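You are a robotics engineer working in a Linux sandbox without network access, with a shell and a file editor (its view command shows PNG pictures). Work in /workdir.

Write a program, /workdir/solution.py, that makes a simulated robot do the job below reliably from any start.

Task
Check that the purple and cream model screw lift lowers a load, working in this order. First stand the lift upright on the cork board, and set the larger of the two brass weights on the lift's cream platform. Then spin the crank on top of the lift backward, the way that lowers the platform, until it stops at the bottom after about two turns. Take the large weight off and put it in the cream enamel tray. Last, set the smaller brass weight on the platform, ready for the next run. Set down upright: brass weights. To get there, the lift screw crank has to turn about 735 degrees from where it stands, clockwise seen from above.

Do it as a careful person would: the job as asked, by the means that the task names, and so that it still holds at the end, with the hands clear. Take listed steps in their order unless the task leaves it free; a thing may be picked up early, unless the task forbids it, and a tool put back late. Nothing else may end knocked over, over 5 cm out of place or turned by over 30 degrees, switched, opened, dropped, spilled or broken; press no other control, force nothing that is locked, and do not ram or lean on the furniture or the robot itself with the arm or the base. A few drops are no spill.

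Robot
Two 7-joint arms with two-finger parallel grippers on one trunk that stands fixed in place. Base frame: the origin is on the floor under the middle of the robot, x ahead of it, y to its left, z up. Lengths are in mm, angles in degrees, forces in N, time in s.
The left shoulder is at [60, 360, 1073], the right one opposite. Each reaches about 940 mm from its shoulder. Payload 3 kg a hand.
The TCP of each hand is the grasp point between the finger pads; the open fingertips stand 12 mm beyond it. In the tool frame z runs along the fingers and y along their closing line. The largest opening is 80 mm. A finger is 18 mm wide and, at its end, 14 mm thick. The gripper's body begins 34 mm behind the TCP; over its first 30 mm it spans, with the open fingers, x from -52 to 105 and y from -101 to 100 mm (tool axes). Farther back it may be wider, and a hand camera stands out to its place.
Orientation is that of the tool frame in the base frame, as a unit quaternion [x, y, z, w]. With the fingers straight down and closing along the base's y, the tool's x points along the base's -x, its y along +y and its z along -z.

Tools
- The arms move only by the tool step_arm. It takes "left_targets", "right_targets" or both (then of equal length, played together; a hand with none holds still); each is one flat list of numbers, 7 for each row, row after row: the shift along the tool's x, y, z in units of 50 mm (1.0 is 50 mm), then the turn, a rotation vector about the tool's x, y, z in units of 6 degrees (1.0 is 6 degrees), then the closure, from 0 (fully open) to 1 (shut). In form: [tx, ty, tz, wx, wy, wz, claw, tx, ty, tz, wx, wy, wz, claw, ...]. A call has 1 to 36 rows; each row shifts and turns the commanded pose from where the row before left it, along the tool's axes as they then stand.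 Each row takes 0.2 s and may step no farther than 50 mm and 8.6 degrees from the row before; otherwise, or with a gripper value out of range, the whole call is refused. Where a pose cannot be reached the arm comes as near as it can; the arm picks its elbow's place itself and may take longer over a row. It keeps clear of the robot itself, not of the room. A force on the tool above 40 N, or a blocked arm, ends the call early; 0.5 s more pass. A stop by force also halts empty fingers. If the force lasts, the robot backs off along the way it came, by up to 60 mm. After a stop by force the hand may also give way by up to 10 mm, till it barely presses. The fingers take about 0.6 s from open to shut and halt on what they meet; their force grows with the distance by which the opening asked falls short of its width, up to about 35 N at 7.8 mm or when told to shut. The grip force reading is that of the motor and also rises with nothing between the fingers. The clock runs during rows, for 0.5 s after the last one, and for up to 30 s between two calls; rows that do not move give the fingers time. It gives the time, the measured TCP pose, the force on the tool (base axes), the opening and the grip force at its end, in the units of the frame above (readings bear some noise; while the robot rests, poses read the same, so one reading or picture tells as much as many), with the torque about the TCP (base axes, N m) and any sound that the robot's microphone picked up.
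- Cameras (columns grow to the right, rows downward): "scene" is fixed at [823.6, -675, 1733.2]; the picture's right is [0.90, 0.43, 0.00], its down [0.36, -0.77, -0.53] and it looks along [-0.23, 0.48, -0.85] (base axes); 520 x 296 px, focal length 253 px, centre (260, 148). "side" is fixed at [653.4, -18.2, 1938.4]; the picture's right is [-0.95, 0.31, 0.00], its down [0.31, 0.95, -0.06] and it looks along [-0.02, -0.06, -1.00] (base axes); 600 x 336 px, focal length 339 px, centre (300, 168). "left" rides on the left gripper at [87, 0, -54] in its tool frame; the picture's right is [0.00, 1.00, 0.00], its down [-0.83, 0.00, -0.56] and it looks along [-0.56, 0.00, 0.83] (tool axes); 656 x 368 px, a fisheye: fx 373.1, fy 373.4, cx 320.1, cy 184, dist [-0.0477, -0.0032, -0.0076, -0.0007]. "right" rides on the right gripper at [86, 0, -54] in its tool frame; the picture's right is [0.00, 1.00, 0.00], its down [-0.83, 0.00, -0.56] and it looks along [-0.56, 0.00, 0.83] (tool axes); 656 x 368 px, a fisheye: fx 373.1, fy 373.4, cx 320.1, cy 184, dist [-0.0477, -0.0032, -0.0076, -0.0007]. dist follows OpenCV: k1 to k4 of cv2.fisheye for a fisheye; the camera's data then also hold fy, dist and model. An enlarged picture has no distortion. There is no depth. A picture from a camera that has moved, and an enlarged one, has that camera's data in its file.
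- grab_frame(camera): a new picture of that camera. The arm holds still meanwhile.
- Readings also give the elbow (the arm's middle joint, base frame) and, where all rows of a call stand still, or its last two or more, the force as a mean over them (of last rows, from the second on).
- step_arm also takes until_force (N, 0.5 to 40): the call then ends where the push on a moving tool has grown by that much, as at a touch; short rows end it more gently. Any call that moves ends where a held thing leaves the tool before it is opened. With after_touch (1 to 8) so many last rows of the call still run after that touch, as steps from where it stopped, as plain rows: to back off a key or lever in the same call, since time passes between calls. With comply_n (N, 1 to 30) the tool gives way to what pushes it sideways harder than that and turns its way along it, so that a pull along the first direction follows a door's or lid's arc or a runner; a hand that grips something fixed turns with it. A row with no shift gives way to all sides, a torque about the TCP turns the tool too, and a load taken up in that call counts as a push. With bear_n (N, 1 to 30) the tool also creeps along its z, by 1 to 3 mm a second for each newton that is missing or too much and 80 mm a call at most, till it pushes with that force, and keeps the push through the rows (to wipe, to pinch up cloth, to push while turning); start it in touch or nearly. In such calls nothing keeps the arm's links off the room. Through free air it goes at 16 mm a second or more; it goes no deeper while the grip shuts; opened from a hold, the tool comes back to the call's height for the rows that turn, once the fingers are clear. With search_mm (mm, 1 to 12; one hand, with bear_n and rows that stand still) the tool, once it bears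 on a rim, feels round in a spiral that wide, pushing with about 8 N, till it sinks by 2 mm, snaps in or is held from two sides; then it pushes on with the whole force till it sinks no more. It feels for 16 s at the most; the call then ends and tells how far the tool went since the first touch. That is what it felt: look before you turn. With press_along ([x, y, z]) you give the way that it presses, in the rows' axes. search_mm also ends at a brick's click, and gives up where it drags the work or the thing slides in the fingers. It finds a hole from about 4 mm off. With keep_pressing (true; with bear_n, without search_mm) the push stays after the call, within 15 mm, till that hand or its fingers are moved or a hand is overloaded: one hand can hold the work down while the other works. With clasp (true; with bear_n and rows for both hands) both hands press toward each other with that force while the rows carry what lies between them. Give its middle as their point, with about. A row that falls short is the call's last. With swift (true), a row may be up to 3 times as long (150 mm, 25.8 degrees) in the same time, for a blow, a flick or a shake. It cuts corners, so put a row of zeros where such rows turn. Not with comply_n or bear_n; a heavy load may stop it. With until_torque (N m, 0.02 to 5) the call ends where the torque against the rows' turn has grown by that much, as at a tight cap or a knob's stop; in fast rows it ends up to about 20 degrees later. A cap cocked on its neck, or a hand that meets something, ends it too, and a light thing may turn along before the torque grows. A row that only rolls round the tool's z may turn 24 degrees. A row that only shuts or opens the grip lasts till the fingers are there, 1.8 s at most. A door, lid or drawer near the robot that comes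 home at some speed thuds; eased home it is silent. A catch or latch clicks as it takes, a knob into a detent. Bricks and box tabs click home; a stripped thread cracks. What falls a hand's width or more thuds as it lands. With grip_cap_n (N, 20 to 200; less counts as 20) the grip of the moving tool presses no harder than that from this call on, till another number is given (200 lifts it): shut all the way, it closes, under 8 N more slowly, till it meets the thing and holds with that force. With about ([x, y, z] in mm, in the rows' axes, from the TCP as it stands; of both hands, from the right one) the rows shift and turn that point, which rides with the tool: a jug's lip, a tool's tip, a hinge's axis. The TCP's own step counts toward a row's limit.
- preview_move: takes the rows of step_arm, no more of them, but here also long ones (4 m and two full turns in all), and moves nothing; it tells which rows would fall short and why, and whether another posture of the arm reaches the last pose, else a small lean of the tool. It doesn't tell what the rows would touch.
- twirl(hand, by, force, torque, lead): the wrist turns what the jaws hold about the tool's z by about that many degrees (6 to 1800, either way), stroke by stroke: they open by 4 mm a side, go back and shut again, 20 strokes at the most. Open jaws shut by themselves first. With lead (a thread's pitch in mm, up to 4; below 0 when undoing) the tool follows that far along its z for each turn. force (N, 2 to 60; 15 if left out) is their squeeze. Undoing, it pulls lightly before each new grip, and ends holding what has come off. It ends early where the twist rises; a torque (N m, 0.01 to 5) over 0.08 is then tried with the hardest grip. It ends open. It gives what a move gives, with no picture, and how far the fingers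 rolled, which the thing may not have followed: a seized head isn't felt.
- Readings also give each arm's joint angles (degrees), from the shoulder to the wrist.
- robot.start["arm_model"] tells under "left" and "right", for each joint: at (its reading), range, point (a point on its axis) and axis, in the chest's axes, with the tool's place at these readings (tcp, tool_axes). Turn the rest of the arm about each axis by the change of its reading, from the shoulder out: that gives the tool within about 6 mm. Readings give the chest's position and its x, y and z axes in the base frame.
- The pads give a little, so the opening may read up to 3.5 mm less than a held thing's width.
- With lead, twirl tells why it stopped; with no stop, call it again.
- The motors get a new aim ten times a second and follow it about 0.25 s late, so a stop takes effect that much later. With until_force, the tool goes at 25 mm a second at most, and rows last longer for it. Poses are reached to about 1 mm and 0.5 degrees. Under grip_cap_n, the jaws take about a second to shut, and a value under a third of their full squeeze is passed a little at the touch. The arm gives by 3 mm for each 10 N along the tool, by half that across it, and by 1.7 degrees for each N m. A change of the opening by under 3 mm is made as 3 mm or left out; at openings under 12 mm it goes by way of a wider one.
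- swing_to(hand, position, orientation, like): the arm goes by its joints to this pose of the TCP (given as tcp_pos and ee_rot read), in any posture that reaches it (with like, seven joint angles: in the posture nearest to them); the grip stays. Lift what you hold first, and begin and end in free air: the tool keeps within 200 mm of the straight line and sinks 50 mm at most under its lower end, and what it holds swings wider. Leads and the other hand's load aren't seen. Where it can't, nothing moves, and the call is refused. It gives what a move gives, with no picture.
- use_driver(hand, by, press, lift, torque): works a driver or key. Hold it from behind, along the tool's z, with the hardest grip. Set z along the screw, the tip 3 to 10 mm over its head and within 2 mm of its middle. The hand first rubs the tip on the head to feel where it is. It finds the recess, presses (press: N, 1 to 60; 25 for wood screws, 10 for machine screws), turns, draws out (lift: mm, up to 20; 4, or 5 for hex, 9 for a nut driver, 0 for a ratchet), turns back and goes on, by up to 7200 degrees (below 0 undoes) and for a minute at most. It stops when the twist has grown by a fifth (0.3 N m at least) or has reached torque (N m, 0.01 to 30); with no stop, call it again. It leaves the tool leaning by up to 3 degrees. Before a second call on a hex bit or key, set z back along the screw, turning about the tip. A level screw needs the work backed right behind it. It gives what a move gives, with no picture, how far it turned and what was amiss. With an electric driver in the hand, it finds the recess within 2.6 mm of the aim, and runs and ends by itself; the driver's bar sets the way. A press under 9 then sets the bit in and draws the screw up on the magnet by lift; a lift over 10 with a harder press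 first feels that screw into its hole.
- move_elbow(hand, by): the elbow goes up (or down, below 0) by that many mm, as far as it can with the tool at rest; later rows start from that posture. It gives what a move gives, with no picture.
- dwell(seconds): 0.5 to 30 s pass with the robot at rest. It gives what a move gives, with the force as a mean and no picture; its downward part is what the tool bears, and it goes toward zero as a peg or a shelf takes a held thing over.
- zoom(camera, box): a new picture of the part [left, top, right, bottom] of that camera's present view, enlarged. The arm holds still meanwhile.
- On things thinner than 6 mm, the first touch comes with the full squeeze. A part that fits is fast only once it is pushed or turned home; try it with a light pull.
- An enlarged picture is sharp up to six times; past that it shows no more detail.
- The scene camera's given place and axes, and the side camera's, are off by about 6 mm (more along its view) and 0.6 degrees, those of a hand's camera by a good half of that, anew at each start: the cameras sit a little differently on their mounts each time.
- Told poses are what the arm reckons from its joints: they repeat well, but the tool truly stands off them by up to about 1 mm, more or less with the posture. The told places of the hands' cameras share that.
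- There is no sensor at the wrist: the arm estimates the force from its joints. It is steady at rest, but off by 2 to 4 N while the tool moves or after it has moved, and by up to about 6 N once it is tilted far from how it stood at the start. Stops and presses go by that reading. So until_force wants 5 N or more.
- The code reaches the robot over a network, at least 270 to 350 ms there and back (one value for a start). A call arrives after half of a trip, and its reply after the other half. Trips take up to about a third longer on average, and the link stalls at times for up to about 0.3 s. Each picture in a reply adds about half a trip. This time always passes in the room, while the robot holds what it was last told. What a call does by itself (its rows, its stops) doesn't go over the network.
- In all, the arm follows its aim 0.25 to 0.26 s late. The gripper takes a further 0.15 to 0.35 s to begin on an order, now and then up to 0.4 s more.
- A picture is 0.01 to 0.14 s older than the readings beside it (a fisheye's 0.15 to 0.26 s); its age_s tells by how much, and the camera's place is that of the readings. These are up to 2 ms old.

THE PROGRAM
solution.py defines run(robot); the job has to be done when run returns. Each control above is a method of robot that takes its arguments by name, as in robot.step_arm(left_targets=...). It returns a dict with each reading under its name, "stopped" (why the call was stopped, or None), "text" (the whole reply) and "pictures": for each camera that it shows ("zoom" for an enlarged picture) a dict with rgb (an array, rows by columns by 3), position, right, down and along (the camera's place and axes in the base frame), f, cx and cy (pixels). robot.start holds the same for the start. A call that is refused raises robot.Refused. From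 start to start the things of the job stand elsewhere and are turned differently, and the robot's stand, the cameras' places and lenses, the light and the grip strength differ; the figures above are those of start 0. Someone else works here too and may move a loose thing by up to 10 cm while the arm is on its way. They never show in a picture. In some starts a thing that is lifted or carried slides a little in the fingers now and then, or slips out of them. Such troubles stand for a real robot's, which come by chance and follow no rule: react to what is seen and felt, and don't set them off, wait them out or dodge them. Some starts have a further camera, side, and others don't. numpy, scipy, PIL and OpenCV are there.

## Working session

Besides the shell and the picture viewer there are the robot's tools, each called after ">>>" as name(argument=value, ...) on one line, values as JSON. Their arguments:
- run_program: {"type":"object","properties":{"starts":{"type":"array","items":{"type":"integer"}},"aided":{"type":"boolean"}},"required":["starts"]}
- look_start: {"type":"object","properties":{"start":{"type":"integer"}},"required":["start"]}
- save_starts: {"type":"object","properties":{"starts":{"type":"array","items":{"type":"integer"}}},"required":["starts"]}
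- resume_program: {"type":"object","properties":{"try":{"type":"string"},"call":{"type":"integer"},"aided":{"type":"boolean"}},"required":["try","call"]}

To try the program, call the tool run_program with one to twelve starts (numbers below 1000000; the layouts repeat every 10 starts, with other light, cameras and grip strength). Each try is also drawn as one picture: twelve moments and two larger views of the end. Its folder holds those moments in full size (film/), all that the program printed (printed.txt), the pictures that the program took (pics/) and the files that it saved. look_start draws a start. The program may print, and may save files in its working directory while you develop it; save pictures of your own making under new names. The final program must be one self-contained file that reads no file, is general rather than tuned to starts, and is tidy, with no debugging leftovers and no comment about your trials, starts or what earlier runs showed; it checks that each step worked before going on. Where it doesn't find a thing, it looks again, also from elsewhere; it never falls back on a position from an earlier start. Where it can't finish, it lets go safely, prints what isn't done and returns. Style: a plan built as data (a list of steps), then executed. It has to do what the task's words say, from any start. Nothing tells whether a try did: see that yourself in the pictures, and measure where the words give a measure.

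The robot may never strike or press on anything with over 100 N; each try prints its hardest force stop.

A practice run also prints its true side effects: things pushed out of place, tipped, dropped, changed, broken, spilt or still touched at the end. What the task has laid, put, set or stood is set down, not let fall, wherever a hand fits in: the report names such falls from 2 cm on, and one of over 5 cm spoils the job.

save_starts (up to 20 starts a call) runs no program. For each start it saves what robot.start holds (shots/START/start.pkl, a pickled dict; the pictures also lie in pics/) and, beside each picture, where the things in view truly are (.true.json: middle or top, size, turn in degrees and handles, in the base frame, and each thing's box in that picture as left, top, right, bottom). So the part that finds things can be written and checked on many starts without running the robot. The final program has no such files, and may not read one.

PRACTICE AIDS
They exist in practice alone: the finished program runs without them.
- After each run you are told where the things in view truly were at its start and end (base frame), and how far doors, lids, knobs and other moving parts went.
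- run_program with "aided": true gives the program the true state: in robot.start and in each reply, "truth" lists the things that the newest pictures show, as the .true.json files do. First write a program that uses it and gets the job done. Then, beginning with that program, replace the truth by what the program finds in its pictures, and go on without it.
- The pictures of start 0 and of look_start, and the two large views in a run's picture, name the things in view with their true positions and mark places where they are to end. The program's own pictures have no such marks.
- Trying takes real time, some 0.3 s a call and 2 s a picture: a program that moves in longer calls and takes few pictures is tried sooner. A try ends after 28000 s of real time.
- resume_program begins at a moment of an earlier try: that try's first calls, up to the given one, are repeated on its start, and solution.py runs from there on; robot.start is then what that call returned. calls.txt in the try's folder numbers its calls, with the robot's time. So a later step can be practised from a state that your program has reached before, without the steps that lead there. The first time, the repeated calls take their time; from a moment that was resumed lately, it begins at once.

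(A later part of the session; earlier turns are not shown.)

View /workdir/tmp/ma.png

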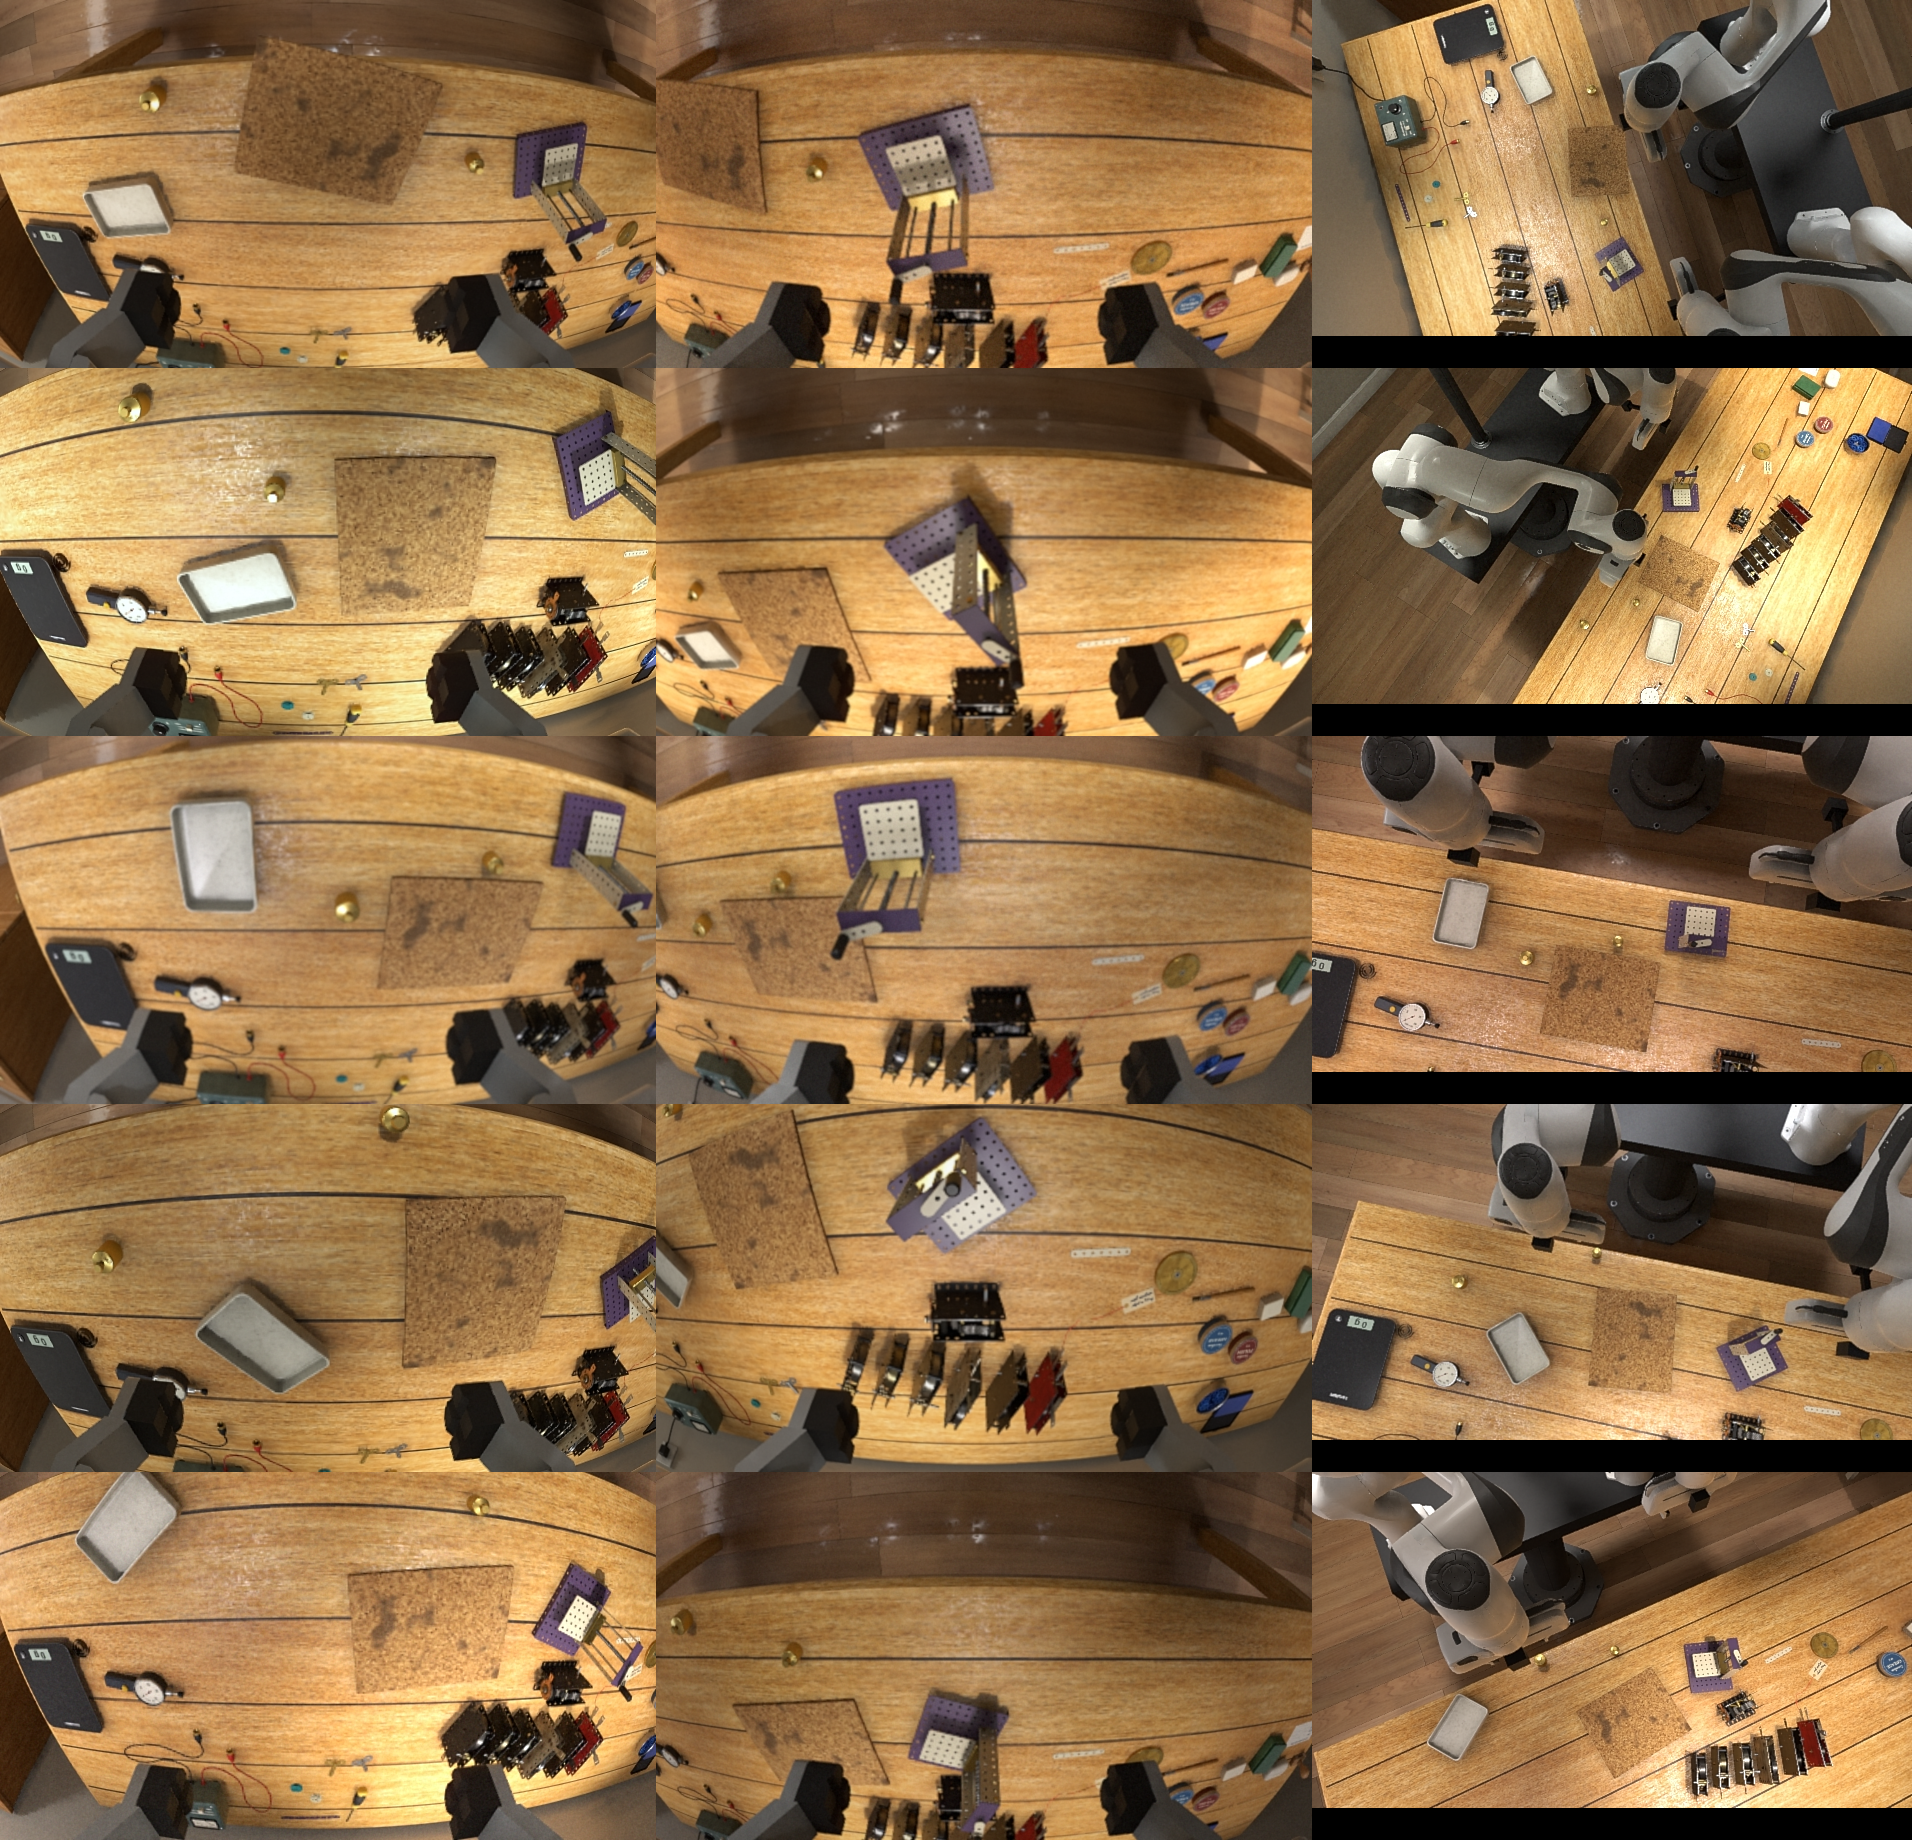

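View /workdir/tmp/mb.png

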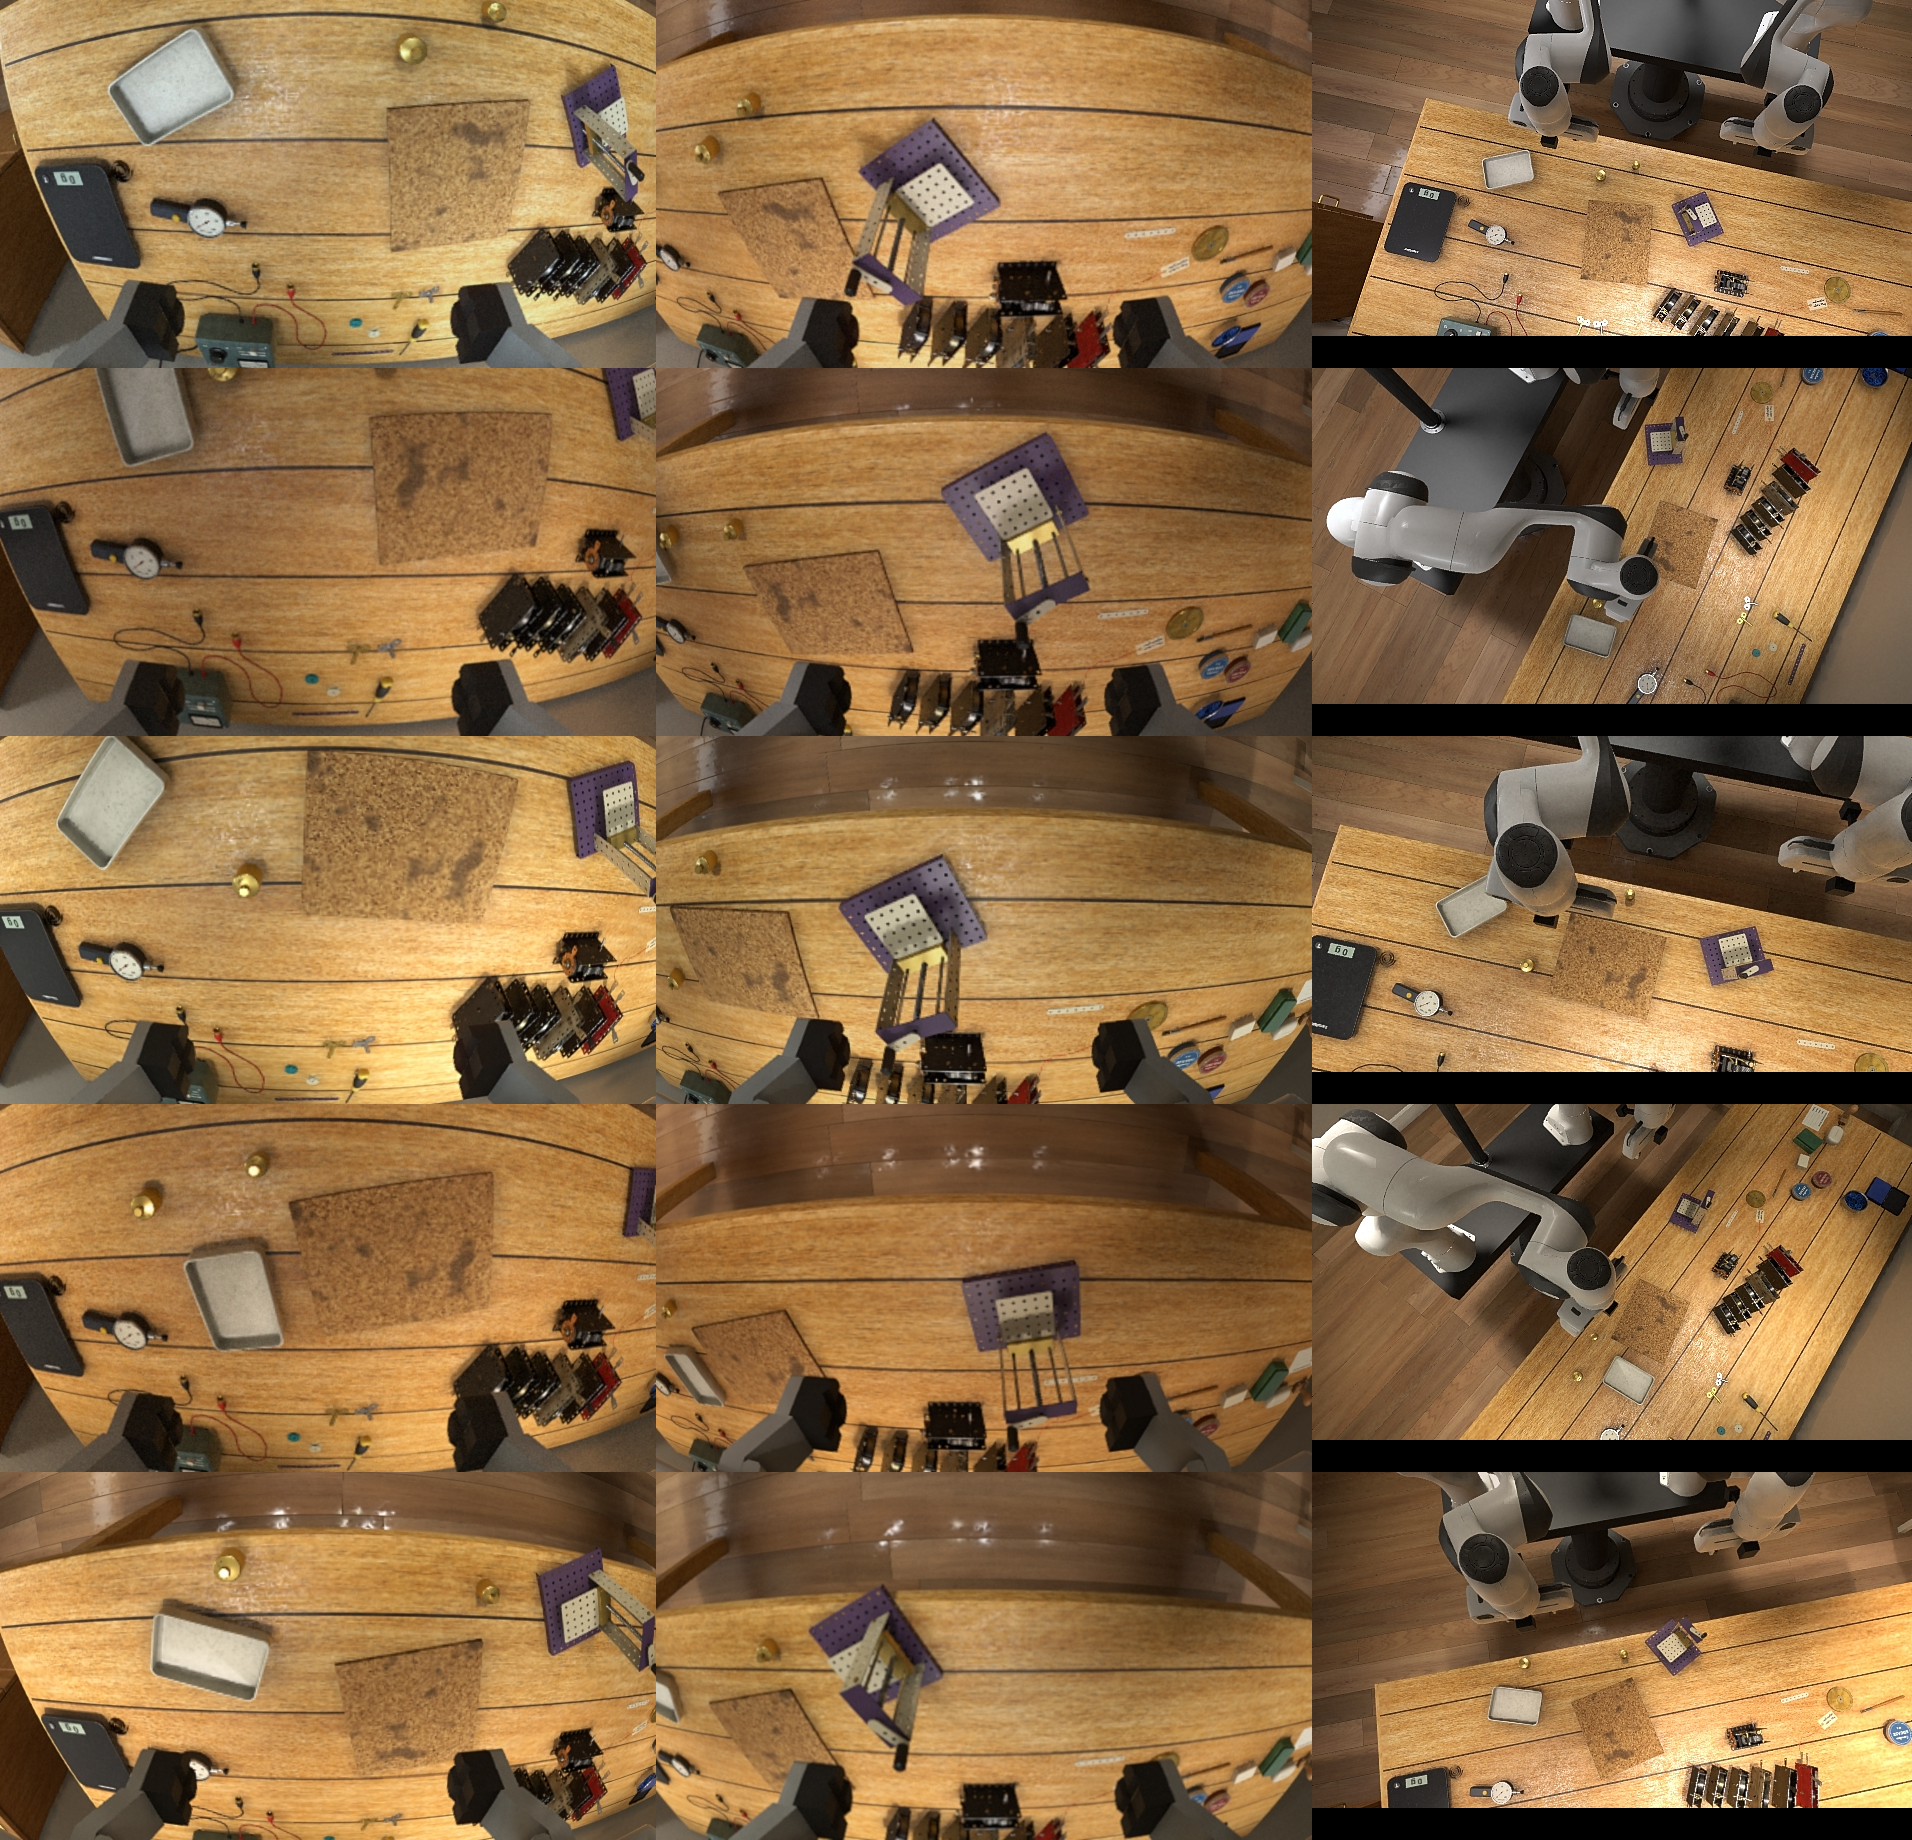

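```bash
mkdir -p /workdir/dev; cd /workdir; cat > dev/xlib.py <<'EOF'
import numpy as np, pickle, json
from scipy.spatial.transform import Rotation as Rot
DOWN = np.diag([-1.0, 1.0, -1.0])
def rz(a): return Rot.from_euler('z', a, degrees=True).as_matrix()
def ry(a): return Rot.from_euler('y', a, degrees=True).as_matrix()
def rx(a): return Rot.from_euler('x', a, degrees=True).as_matrix()
def ori(yaw, tilt=0.0):
    # tilt>0: fingers point forward (along yaw), camera side goes down
    return rz(yaw) @ ry(-tilt) @ DOWN
class X:
    def __init__(s, robot):
        s.r = robot; s.last = dict(robot.start); s.claw = {'left': 0.0, 'right': 0.0}; s.n = 0
        s.truth = robot.start.get('truth')
    def pose(s, h):
        return np.array(s.last[h + '_tcp_pos'], float), Rot.from_quat(s.last[h + '_ee_rot']).as_matrix()
    def note(s, rep):
        s.last.update(rep)
        if rep.get('truth'): s.truth = rep['truth']
        return rep
    def path(s, h, poses, claw=None, **kw):
        if claw is not None: s.claw[h] = claw
        p, R = s.pose(h); rows = []
        for q, Q in poses:
            rows.append(list(R.T @ (q - p) / 50) + list(np.degrees(Rot.from_matrix(R.T @ Q).as_rotvec()) / 6) + [s.claw[h]])
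            p, R = q, Q
        for i in range(0, len(rows), 36):
            rep = s.note(s.r.step_arm(**{h + '_targets': [float(v) for r in rows[i:i + 36] for v in r]}, **kw))
            if rep['stopped']: break
        return rep
    def go(s, h, q, Q=None, claw=None, step=40, turn=8, **kw):
        p, R = s.pose(h); q = np.array(q, float)
        if Q is None: Q = R
        w = Rot.from_matrix(R.T @ Q).as_rotvec()
        n = int(max(1, np.ceil(np.linalg.norm(q - p) / step), np.ceil(np.degrees(np.linalg.norm(w)) / turn)))
        rep = s.path(h, [(p + (q - p) * k / n, R @ Rot.from_rotvec(w * k / n).as_matrix()) for k in range(1, n + 1)], claw, **kw)
        p, R = s.pose(h)
        print('go', h, np.round(q, 1), 'err', np.round(p - q, 1), round(float(np.degrees(Rot.from_matrix(R.T @ Q).magnitude())), 2), 'stop', rep['stopped'], 'F', rep[h + '_contact_force'], 'T', rep[h + '_wrist_torque'], 'open', rep[h + '_opening'], 'J', rep[h + '_joint angles'], 't', rep['clock'], list(rep.get('pictures', {})))
        return rep
    def save(s, name, rep):
        pickle.dump({k: v for k, v in rep.items()}, open(name + '.pkl', 'wb'))
    def thing(s, name, key='centre'):
        return [t for t in s.truth if t['name'] == name and key in t][0]
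EOF
cat > dev/e1.py <<'EOF'
def run(robot):
    x = X(robot)
    print([t['name'] for t in x.truth])
    L = x.thing('model screw lift'); c = np.array(L['centre'])
    cam = np.array([87., 0, -54])
    k = 0
    for yaw, tilt, d in [(14, 0, 260), (14, -34, 300), (14, 25, 270), (-76, 20, 270), (-76, -10, 270), (-140, 0, 270)]:
        R = ori(yaw, tilt)
        along = R @ np.array([-0.56, 0, 0.83])
        p = c + np.array([0, 0, 10]) - along * d - R @ cam
        cur = x.pose('left')[0]
        x.go('left', [cur[0], cur[1], max(cur[2], 1060)])
        x.go('left', [p[0], p[1], max(p[2], 1060)], R)
        rep = x.go('left', p, R)
        if k == 0: print(rep['text'])
        rep = robot.grab_frame(camera='left'); x.save(f'v{k}', rep)
        if k == 0: print(rep['text'], rep.keys())
        rep = robot.zoom(camera='left', box=[170, 20, 470, 350]); x.save(f'z{k}', rep)
        if k == 0: print(rep['text'], {a: (b if a != 'rgb' else b.shape) for a, b in rep['pictures']['zoom'].items()})
        k += 1
    x.go('left', [600, 250, 1060], ori(0))
    x.go('left', [600, 200, 1000], ori(0))
    for j, (p, R) in enumerate([([600, -60, 1080], ori(90, 50)), ([600, -100, 950], ori(90, 60))]):
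        x.go('right', p, R)
        x.save(f'g{j}', robot.grab_frame(camera='right'))
    x.go('left', [600, 200, 1000], ori(-90))
    x.save('g2', robot.grab_frame(camera='right'))
EOF
cat dev/xlib.py dev/e1.py > solution.py
```

```text
(no output)
```

>>> run_program(starts=[0], aided=true)

```text
start 0: the program ran to its end; ended at 54 s after 38 calls; force stops 0; side effects: none; picture: runs/002_start0/film.png
truly, at the start (base frame, mm): model screw lift middle [710.0, 232.0, 831.0], turned -76.0 degrees; cork work board top [672.0, -121.0, 768.0], turned 75.0 degrees; large brass weight middle [619.0, -361.0, 780.0], turned 64.0 degrees; lift deck top [699.0, 229.0, 798.0], turned -76.0 degrees; lift screw crank middle [753.0, 229.0, 878.0], turned to 734.8 degrees (shut 0.0, open 2160.0); enamel parts tray top [808.0, -458.0, 763.0], turned -84.0 degrees; small brass weight middle [716.0, 86.0, 778.0], turned -66.0 degrees; lift platform middle [723.0, 235.0, 797.0], slid to 16.3 (shut 0.0, open 49.0); cork work board middle [672.0, -121.0, 764.0], turned 76.0 degrees
truly, at the end (base frame, mm): model screw lift middle [710.0, 232.0, 831.0], turned -76.0 degrees; cork work board top [672.0, -121.0, 768.0], turned 75.0 degrees; large brass weight middle [619.0, -361.0, 780.0], turned 64.0 degrees; lift deck top [699.0, 229.0, 798.0], turned -76.0 degrees; lift screw crank middle [753.0, 229.0, 878.0], turned to 734.8 degrees (shut 0.0, open 2160.0); enamel parts tray top [808.0, -458.0, 763.0], turned -84.0 degrees; small brass weight middle [716.0, 86.0, 778.0], turned -66.0 degrees; cork work board middle [672.0, -121.0, 764.0], turned 76.0 degrees; lift platform middle [723.0, 235.0, 797.0], slid to 16.3 (shut 0.0, open 49.0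); knurled brush cap middle [935.0, 293.0, 814.0], turned -90.0 degrees; electric motor reversing lever middle [942.0, 221.0, 799.0], turned to 0.0 degrees (shut 0.0, open 28.0); electric motor shaft middle [934.0, 293.0, 792.0], turned to 0.0 degrees (shut 0.0, open 360.0); electric motor middle [947.0, 265.0, 792.0], turned -90.0 degrees; medium perforated strip middle [865.0, 450.0, 761.0], turned -86.0 degrees
truly, parts that move: lift screw crank turns from 0 (shut) to 2160 (open) degrees: 734.8 at the start, 734.8 to 734.8 on the way, 734.8 at the end; lift platform slides from 0 (shut) to 49 (open) mm: 16.3 at the start, 16.3 to 16.3 on the way, 16.3 at the end; electric motor reversing lever turns from 0 (shut) to 28 (open) degrees: 0 at the start, 0 to 0 on the way, 0 at the end; nickel motor reversing lever turns from 0 (shut) to 24 (open) degrees: -0 at the start, -0 to -0 on the way, -0 at the end; nickel motor brake lever turns from 0 (shut) to 20 (open) degrees: -0 at the start, -0 to -0 on the way, -0 at the end; brown motor brake lever turns from 0 (shut) to 20 (open) degrees: -0 at the start, -0 to -0 on the way, -0 at the end; electric motor shaft turns from 0 (shut) to 360 (open) degrees: 0 at the start, 0 to 0 on the way, 0 at the end; outer terminal nut neck slides from 0 (shut) to 1 (open) mm: 0 at the start, 0 to 0 on the way, 0 at the end
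-0.05] open 79.9 J [6.0, 2.5, 10.6, 138.4, -37.1, 21.9, 63.1] t 16.3 []
go left [ 583.6  200.6 1060. ] err [-0.3  0.2  0.4] 0.27 stop None F [0.8, -1.0, 0.9] T [0.08, 0.2, 0.05] open 79.9 J [7.5, -7.5, 11.1, 135.3, -22.0, 33.2, 49.4] t 19.0 []
go left [ 681.3  347.  1060. ] err [-0.4  0.6  0.6] 0.41 stop None F [-1.1, 0.2, -0.4] T [-0.21, 0.06, -0.14] open 79.9 J [3.4, 11.5, -7.7, 107.0, 25.0, 60.5, -92.6] t 22.2 []
go left [681.3 347.  978.9] err [ 0.7  0.5 -0.1] 0.62 stop None F [-0.6, -0.5, 0.3] T [-0.09, 0.29, 0.04] open 79.9 J [3.1, 16.8, -6.4, 112.0, 28.1, 50.2, -96.6] t 23.7 []
go left [ 682.   347.5 1060. ] err [ 0.3 -0.3 -0.1] 0.2 stop None F [0.5, -0.9, -0.3] T [0.03, 0.15, -0.15] open 79.9 J [3.0, 11.4, -6.9, 107.4, 24.3, 59.4, -91.5] t 26.4 []
go left [ 701.9  264.7 1060. ] err [-0.6 -0.3 -0.5] 0.34 stop None F [0.9, -1.4, -0.4] T [0.13, 0.32, -0.09] open 79.9 J [16.8, 20.8, -6.9, 91.7, -7.3, 72.0, -63.2] t 28.8 []
go left [ 701.9  264.7 1019.7] err [-0.1 -0.5  0.2] 0.47 stop None F [-0.2, -1.2, -0.4] T [0.23, 0.17, -0.02] open 79.9 J [16.3, 22.5, -6.5, 94.9, -6.7, 67.0, -63.0] t 30.6 []
go left [ 701.8  264.2 1060. ] err [-0.1  0.   0.2] 0.0 stop None F [0.5, -0.7, -0.6] T [-0.02, 0.09, -0.14] open 79.9 J [16.2, 20.8, -6.3, 91.5, -6.8, 72.1, -63.6] t 33.0 []
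go left [ 759.2  273.3 1060. ] err [ 0.6 -0.4  0.5] 0.23 stop None F [-1.1, 0.3, 0.3] T [-0.25, 0.12, -0.07] open 79.9 J [6.0, 29.3, 1.4, 78.8, -0.7, 71.9, -132.7] t 35.7 []
go left [ 759.2  273.3 1011.1] err [ 0.   1.  -0.1] 0.2 stop None F [-0.2, -2.0, 0.4] T [-0.01, 0.16, -0.18] open 79.9 J [5.8, 30.8, 1.6, 83.7, -1.1, 65.5, -132.5] t 36.9 []
go left [ 600.  250. 1060.] err [ 0.4 -1.9 -0.2] 0.49 stop None F [1.3, -0.3, -0.6] T [0.1, 0.38, -0.04] open 79.9 J [20.3, 1.2, -8.6, 118.8, 0.2, 59.7, 11.9] t 42.6 []
go left [ 600.  200. 1000.] err [-0.7  0.8 -0.5] 0.56 stop None F [-0.4, -1.4, -0.7] T [0.06, 0.34, -0.02] open 79.9 J [22.4, 7.3, -6.1, 120.3, 0.9, 53.0, 15.6] t 43.8 []
go right [ 600.  -60. 1080.] err [0.3 0.1 1.1] 0.09 stop None F [-1.8, -0.7, 0.5] T [-0.17, -0.24, -0.33] open 79.9 J [22.5, 6.5, -3.6, 117.0, 61.7, 56.0, -107.8] t 47.3 []
go right [ 600. -100.  950.] err [-0.8  0.2  0. ] 0.25 stop None F [-1.8, -0.1, 0.1] T [-0.18, -0.18, -0.21] open 79.9 J [16.2, 18.5, -3.3, 121.6, 79.5, 60.2, -133.6] t 49.6 []
go left [ 600.  200. 1000.] err [ 0.1 -0.3 -0.1] 0.24 stop None F [0.5, -0.8, 0.1] T [0.13, 0.42, -0.03] open 79.9 J [16.6, 7.2, -0.1, 120.5, 0.3, 52.4, -73.9] t 53.5 []
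```

```bash
cd /workdir; ls runs/002_start0 runs/002_start0/pics | head -80; head -c 3500 runs/002_start0/printed.txt; cat runs/002_start0/calls.txt | head -12
```

```text
runs/002_start0:
calls.txt
film
film.png
g0.pkl
g1.pkl
g2.pkl
pics
printed.txt
solution.py
v0.pkl
v1.pkl
v2.pkl
v3.pkl
v4.pkl
v5.pkl
z0.pkl
z1.pkl
z2.pkl
z3.pkl
z4.pkl
z5.pkl

runs/002_start0/pics:
000_left.json
000_left.png
000_right.json
000_right.png
000_scene.json
000_scene.png
000_side.json
000_side.png
004_left.json
004_left.png
005_zoom.json
005_zoom.png
010_left.json
010_left.png
011_zoom.json
011_zoom.png
016_left.json
016_left.png
017_zoom.json
017_zoom.png
023_left.json
023_left.png
024_zoom.json
024_zoom.png
029_left.json
029_left.png
030_zoom.json
030_zoom.png
035_left.json
035_left.png
036_zoom.json
036_zoom.png
041_right.json
041_right.png
044_right.json
044_right.png
047_right.json
047_right.png
['model screw lift', 'cork work board', 'large brass weight', 'lift deck', 'lift screw crank', 'enamel parts tray', 'small brass weight', 'lift platform', 'cork work board']
go left [ 564.3  284.4 1100.8] err [-0.1  0.1  0. ] 0.0 stop None F [0.1, 0.2, 0.1] T [-0.02, 0.01, 0.0] open 79.9 J [5.1, -7.7, 3.2, 123.0, 0.5, 64.7, 8.1] t 1.0 []
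go left [ 653.1  217.8 1060. ] err [ 0.1  0.2 -0.3] 0.28 stop None F [0.9, -0.2, 1.2] T [-0.09, 0.35, -0.17] open 79.9 J [8.0, 11.3, 5.9, 105.6, -1.3, 63.2, 28.5] t 2.5 []
go left [ 653.1  217.8 1002.8] err [ 0.5 -0.4 -0.3] 0.18 stop None F [-0.2, -0.2, 0.5] T [-0.07, 0.19, -0.07] open 79.9 J [8.0, 14.5, 5.8, 110.0, -1.6, 55.5, 28.6] t 3.9 []
clock: 3.9
left_tcp_pos: [653.6, 217.4, 1002.5]
left_ee_rot: [-0.123, 0.992, -0.001, 0.0]
left_contact_force: [-0.2, -0.2, 0.5]
left_wrist_torque: [-0.07, 0.19, -0.07]
left_opening: 79.9
left_gripper_force: 0.1
left_joint angles: [8.0, 14.5, 5.8, 110.0, -1.6, 55.5, 28.6]
left_elbow: [216.1, 330.1, 1358.0]
right_tcp_pos: [542.7, -142.8, 1152.2]
right_ee_rot: [0.0, 1.0, 0.0, 0.0]
right_contact_force: [-0.4, -0.7, 1.4]
right_wrist_torque: [-0.02, -0.14, -0.12]
right_opening: 79.9
right_gripper_force: 0.0
right_joint angles: [18.6, -5.8, 5.4, 113.2, 0.6, 72.6, 23.8]
right_elbow: [105.0, -337.0, 1396.2]
left joints allow a turn about the tool's z of: [240.0, -90.0]
chest position: [-0.2, -0.0, 1072.9]
chest axes: [[1.0, 0.0, 0.0001], [0.0, 1.0, 0.0], [-0.0001, 0.0, 1.0]]
taken dict_keys(['stopped', 'text', 'taken', 'truth', 'pictures'])
1.71 times; it has an f, cx and cy of its own {'position': array([ 569.3,  196.1, 1056.5]), 'right': array([-0.2409,  0.9705, -0.0015]), 'down': array([0.8014, 0.1998, 0.5637]), 'along': array([ 0.5474,  0.1347, -0.8259]), 'f': 636.2, 'cx': 328.1, 'cy': 325.6, 'age_s': 0.192, 'rgb': (656, 656, 3)}
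go left [ 653.6  217.4 1060. ] err [-0.8  0.3  0.3] 0.0 stop None F [-0.1, -0.6, 0.2] T [-0.1, 0.18, 0.07] open 79.9 J [8.0, 11.1, 5.9, 105.9, -1.2, 63.0, 28.3] t 6.3 []
go left [ 750.6  242.1 1060. ] err [-20.6  -5.3  -0.9] 6.75 stop None F [0.1, 0.2, -1.3] T [0.15, 0.2, 0.01] open 79.9 J [5.1, 59.8, 6.8, 24.9, 5.4, 120.5, 25.4] t 8.6 []
go left [ 750.6  242.1 1048. ] err [-20.5  -5.2  11.6] 6.86 stop None F [-0.1, 0.3, -1.5] T [0.11, 0.16, 0.01] open 79.9 J [5.1, 59.7, 6.8, 25.0, 5.4, 120.4, 25.4] t 9.7 []
go left [ 730.1  236.9 1060. ] err [ 0.   0.  -0.2] 0.0 stop None F [-0.1, 0.2, -1.5] T [0.14, 0.09, 0.02] open 79.9 J [5.1, 60.1, 6.8, 24.1, 5.4, 120.8, 25.4] t 11.9 []
go left [ 583.8  200.5 1060. ] err [-0.6  0.6  0.1] 0.52 stop None F [0.2, -0.7, 0.6] T [-0.22, 0.14, 0.04] open 79.9 J [8.1, -7.7, 10.3, 136.1, -22.8, 31.7, 49.7] t 14.7 []
go left [583.8 200.5 968. ] err [-0.2  0.1 -0.2] 0.45 stop None F [0.1, -0.6, 1.1] T [-0.13, 0.41, -0.05] open 79.9 J [6.0, 2.5, 10.6, 138.4, -37.1, 21.9, 63.1] t 16.3 []
go left [ 583.6  200.6 1060. ] err [-0.3  0.2  0.4] 0.27 stop None F [0.8, -1.0, 0.9] T [0.08, 0.2, 0.05] open 79.9 J [7.5, -7.5, 11.1, 135.3, -22.0, 33.2, 49.4] t 19.0 []
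go left [ 681.3  347.  1060. ] err [-0.4  0.6  0.6] 0.41 stop None F [-1.1, 0.2, -0.4] T [-0.21, 0.06, -0.14] open 79.9 J [3.4, 11.5, -7.7, 107.0, 25.0, 60.5, -92.6] t 22.2 []
go left [681.3 347.  978.9] err [ 0.7  0.5 -0.1] 0.62 stop None F [-0.6, -0.5, 0.3] T [-0.09, 0.29, 0.04] open 79.9 J [3.1, 16.8, -6.4, 112.0, 28.1, 50.2, -96.6] t 23.7 []
go left [ 682.   347.5 1060. ] err [ 0.3 -0.3 -0.1] 0.2 stop None F [0.5, -0.9, -0.3] T [0.03, 0.15, -0.15] open 79.9 J [3.1 1.0 s step_arm
2 2.5 s step_arm
3 3.9 s step_arm
4 4.3 s grab_frame
5 4.9 s zoom
6 6.3 s step_arm
7 8.6 s step_arm
8 9.7 s step_arm
9 10.1 s grab_frame
10 10.7 s zoom
11 11.9 s step_arm
12 14.7 s step_arm
```

```bash
cd /workdir; cat > dev/mont.py <<'EOF'
import sys
from PIL import Image
out, cols = sys.argv[1], int(sys.argv[2])
ims=[Image.open(f).convert('RGB') for f in sys.argv[3:]]
w=max(i.width for i in ims); h=max(i.height for i in ims)
rows=(len(ims)+cols-1)//cols
W=Image.new('RGB',(w*cols,h*rows))
for k,i in enumerate(ims): W.paste(i,(w*(k%cols),h*(k//cols)))
W.save(out)
EOF
python3 dev/mont.py tmp/a.png 3 runs/002_start0/pics/*zoom.png; python3 dev/mont.py tmp/b.png 2 runs/002_start0/pics/04*right.png
```

```text
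(no output)
```

View /workdir/tmp/a.png

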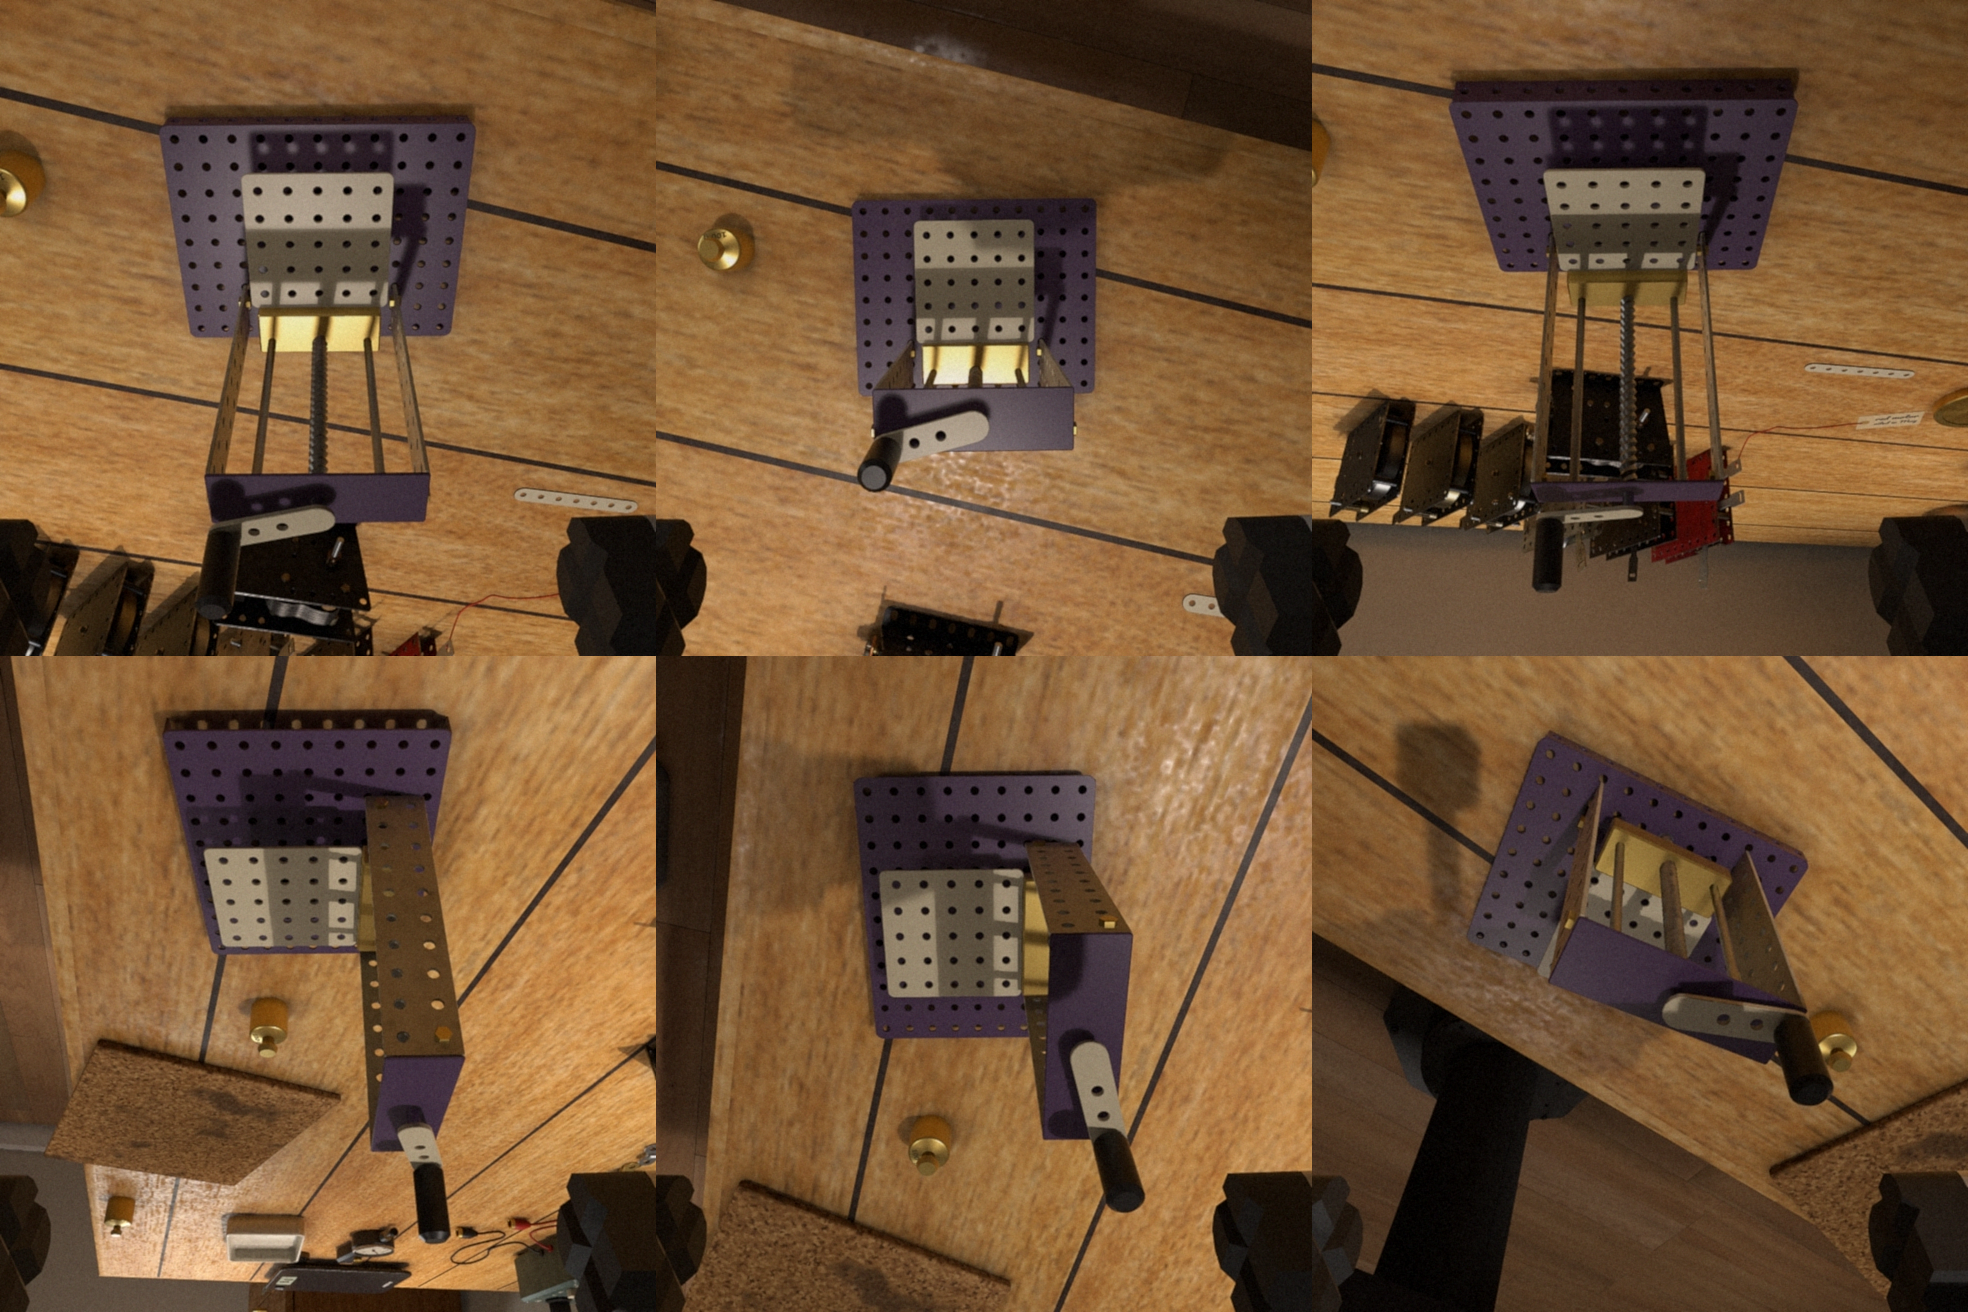

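View /workdir/tmp/b.png

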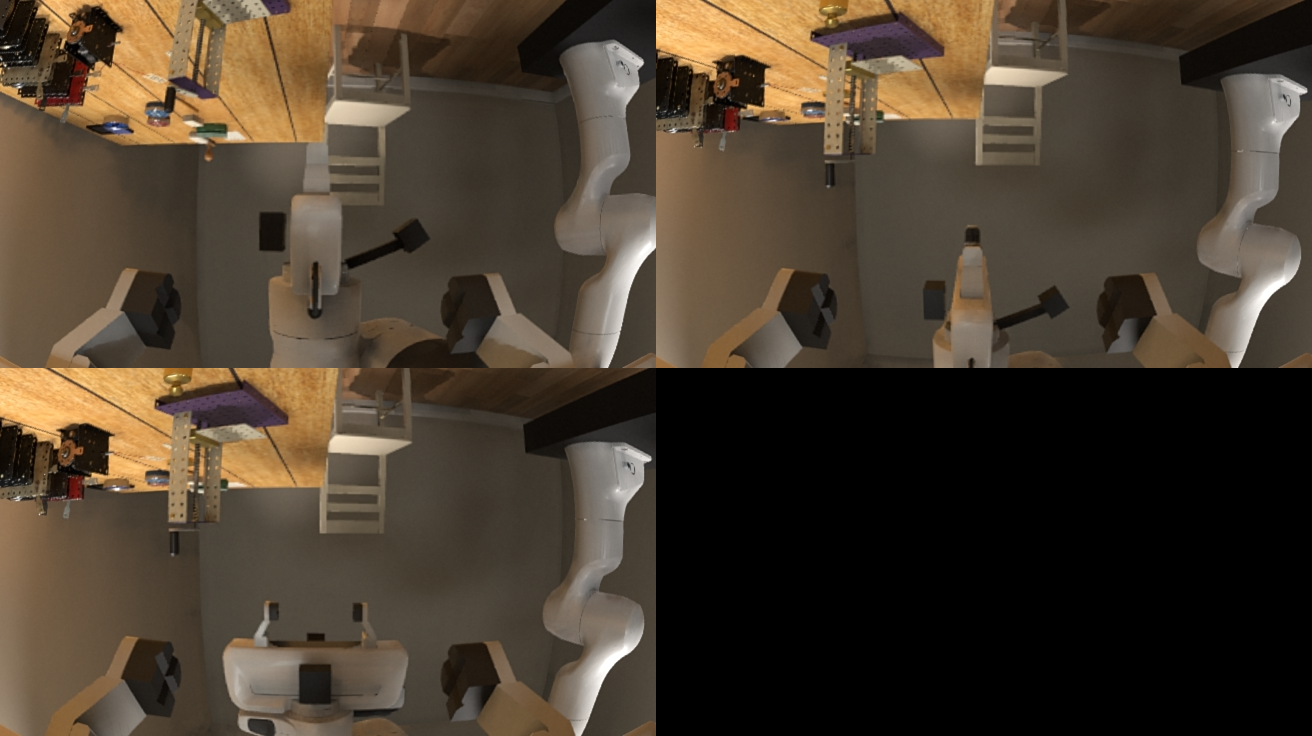

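```bash
cd /workdir; cat > dev/cam.py <<'EOF'
import numpy as np, cv2, pickle
from scipy.spatial.transform import Rotation as Rot
def axes(p):
    R=np.array([p['right'],p['down'],p['along']],float).T
    u,_,v=np.linalg.svd(R); return u@v
def proj(p,P,R=None,t=None):
    R=axes(p) if R is None else R; t=np.array(p['position']) if t is None else t
    c=(np.asarray(P,float)-t)@R
    if p.get('model')=='fisheye':
        r=np.hypot(c[...,0],c[...,1])+1e-9; th=np.arctan2(r,c[...,2]); k=p['dist']
        td=th*(1+k[0]*th**2+k[1]*th**4+k[2]*th**6+k[3]*th**8)
        return np.stack([p['cx']+p['f']*td*c[...,0]/r,p['cy']+p['fy']*td*c[...,1]/r],-1)
    return np.stack([p['cx']+p['f']*c[...,0]/c[...,2],p['cy']+p['f']*c[...,1]/c[...,2]],-1)
def ray(p,uv,R=None):
    R=axes(p) if R is None else R
    uv=np.asarray(uv,float)
    x=(uv[...,0]-p['cx'])/p['f']; y=(uv[...,1]-p['cy'])/p.get('fy',p['f'])
    if p.get('model')=='fisheye':
        td=np.hypot(x,y)+1e-9; th=td.copy(); k=p['dist']
        for _ in range(12): th=td/(1+k[0]*th**2+k[1]*th**4+k[2]*th**6+k[3]*th**8)
        d=np.stack([np.sin(th)*x/td,np.sin(th)*y/td,np.cos(th)],-1)
    else:
        d=np.stack([x,y,np.ones_like(x)],-1); d/=np.linalg.norm(d,axis=-1,keepdims=True)
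    return d@R.T
def load(f):
    r=pickle.load(open(f,'rb')); return list(r['pictures'].values())[0]
EOF
cat > dev/t1.py <<'EOF'
import sys; sys.path.insert(0,'dev')
from cam import *
from PIL import Image
# orthographic resampling of the gripper in the tool's y=0 plane
out=[]
for g,yaw in (('g0',0),('g1',0)):
    p=load(f'runs/002_start0/{g}.pkl')
    xs=np.arange(-100,140,.4); zs=np.arange(30,-170,-.4)
    X,Z=np.meshgrid(xs,zs)
    P=np.stack([599.3-X,200.8+0*X,999.5-Z],-1)
    uv=proj(p,P).astype(np.float32)
    im=cv2.remap(p['rgb'],uv[...,0],uv[...,1],cv2.INTER_CUBIC)
    im=np.clip(im*1.6,0,255).astype(np.uint8)
    for x in range(-100,140,20):
        c=int((x+100)/.4); im[::4,c]=(0,255,0); cv2.putText(im,str(x),(c+2,12),0,.4,(255,255,0))
    for z in range(20,-170,-20):
        r=int((30-z)/.4); im[r,::4]=(0,255,0); cv2.putText(im,str(z),(2,r-2),0,.4,(255,255,0))
    out.append(im)
Image.fromarray(np.hstack(out)).save('tmp/a.png')
EOF
python3 dev/t1.py
```

```text
(no output)
```

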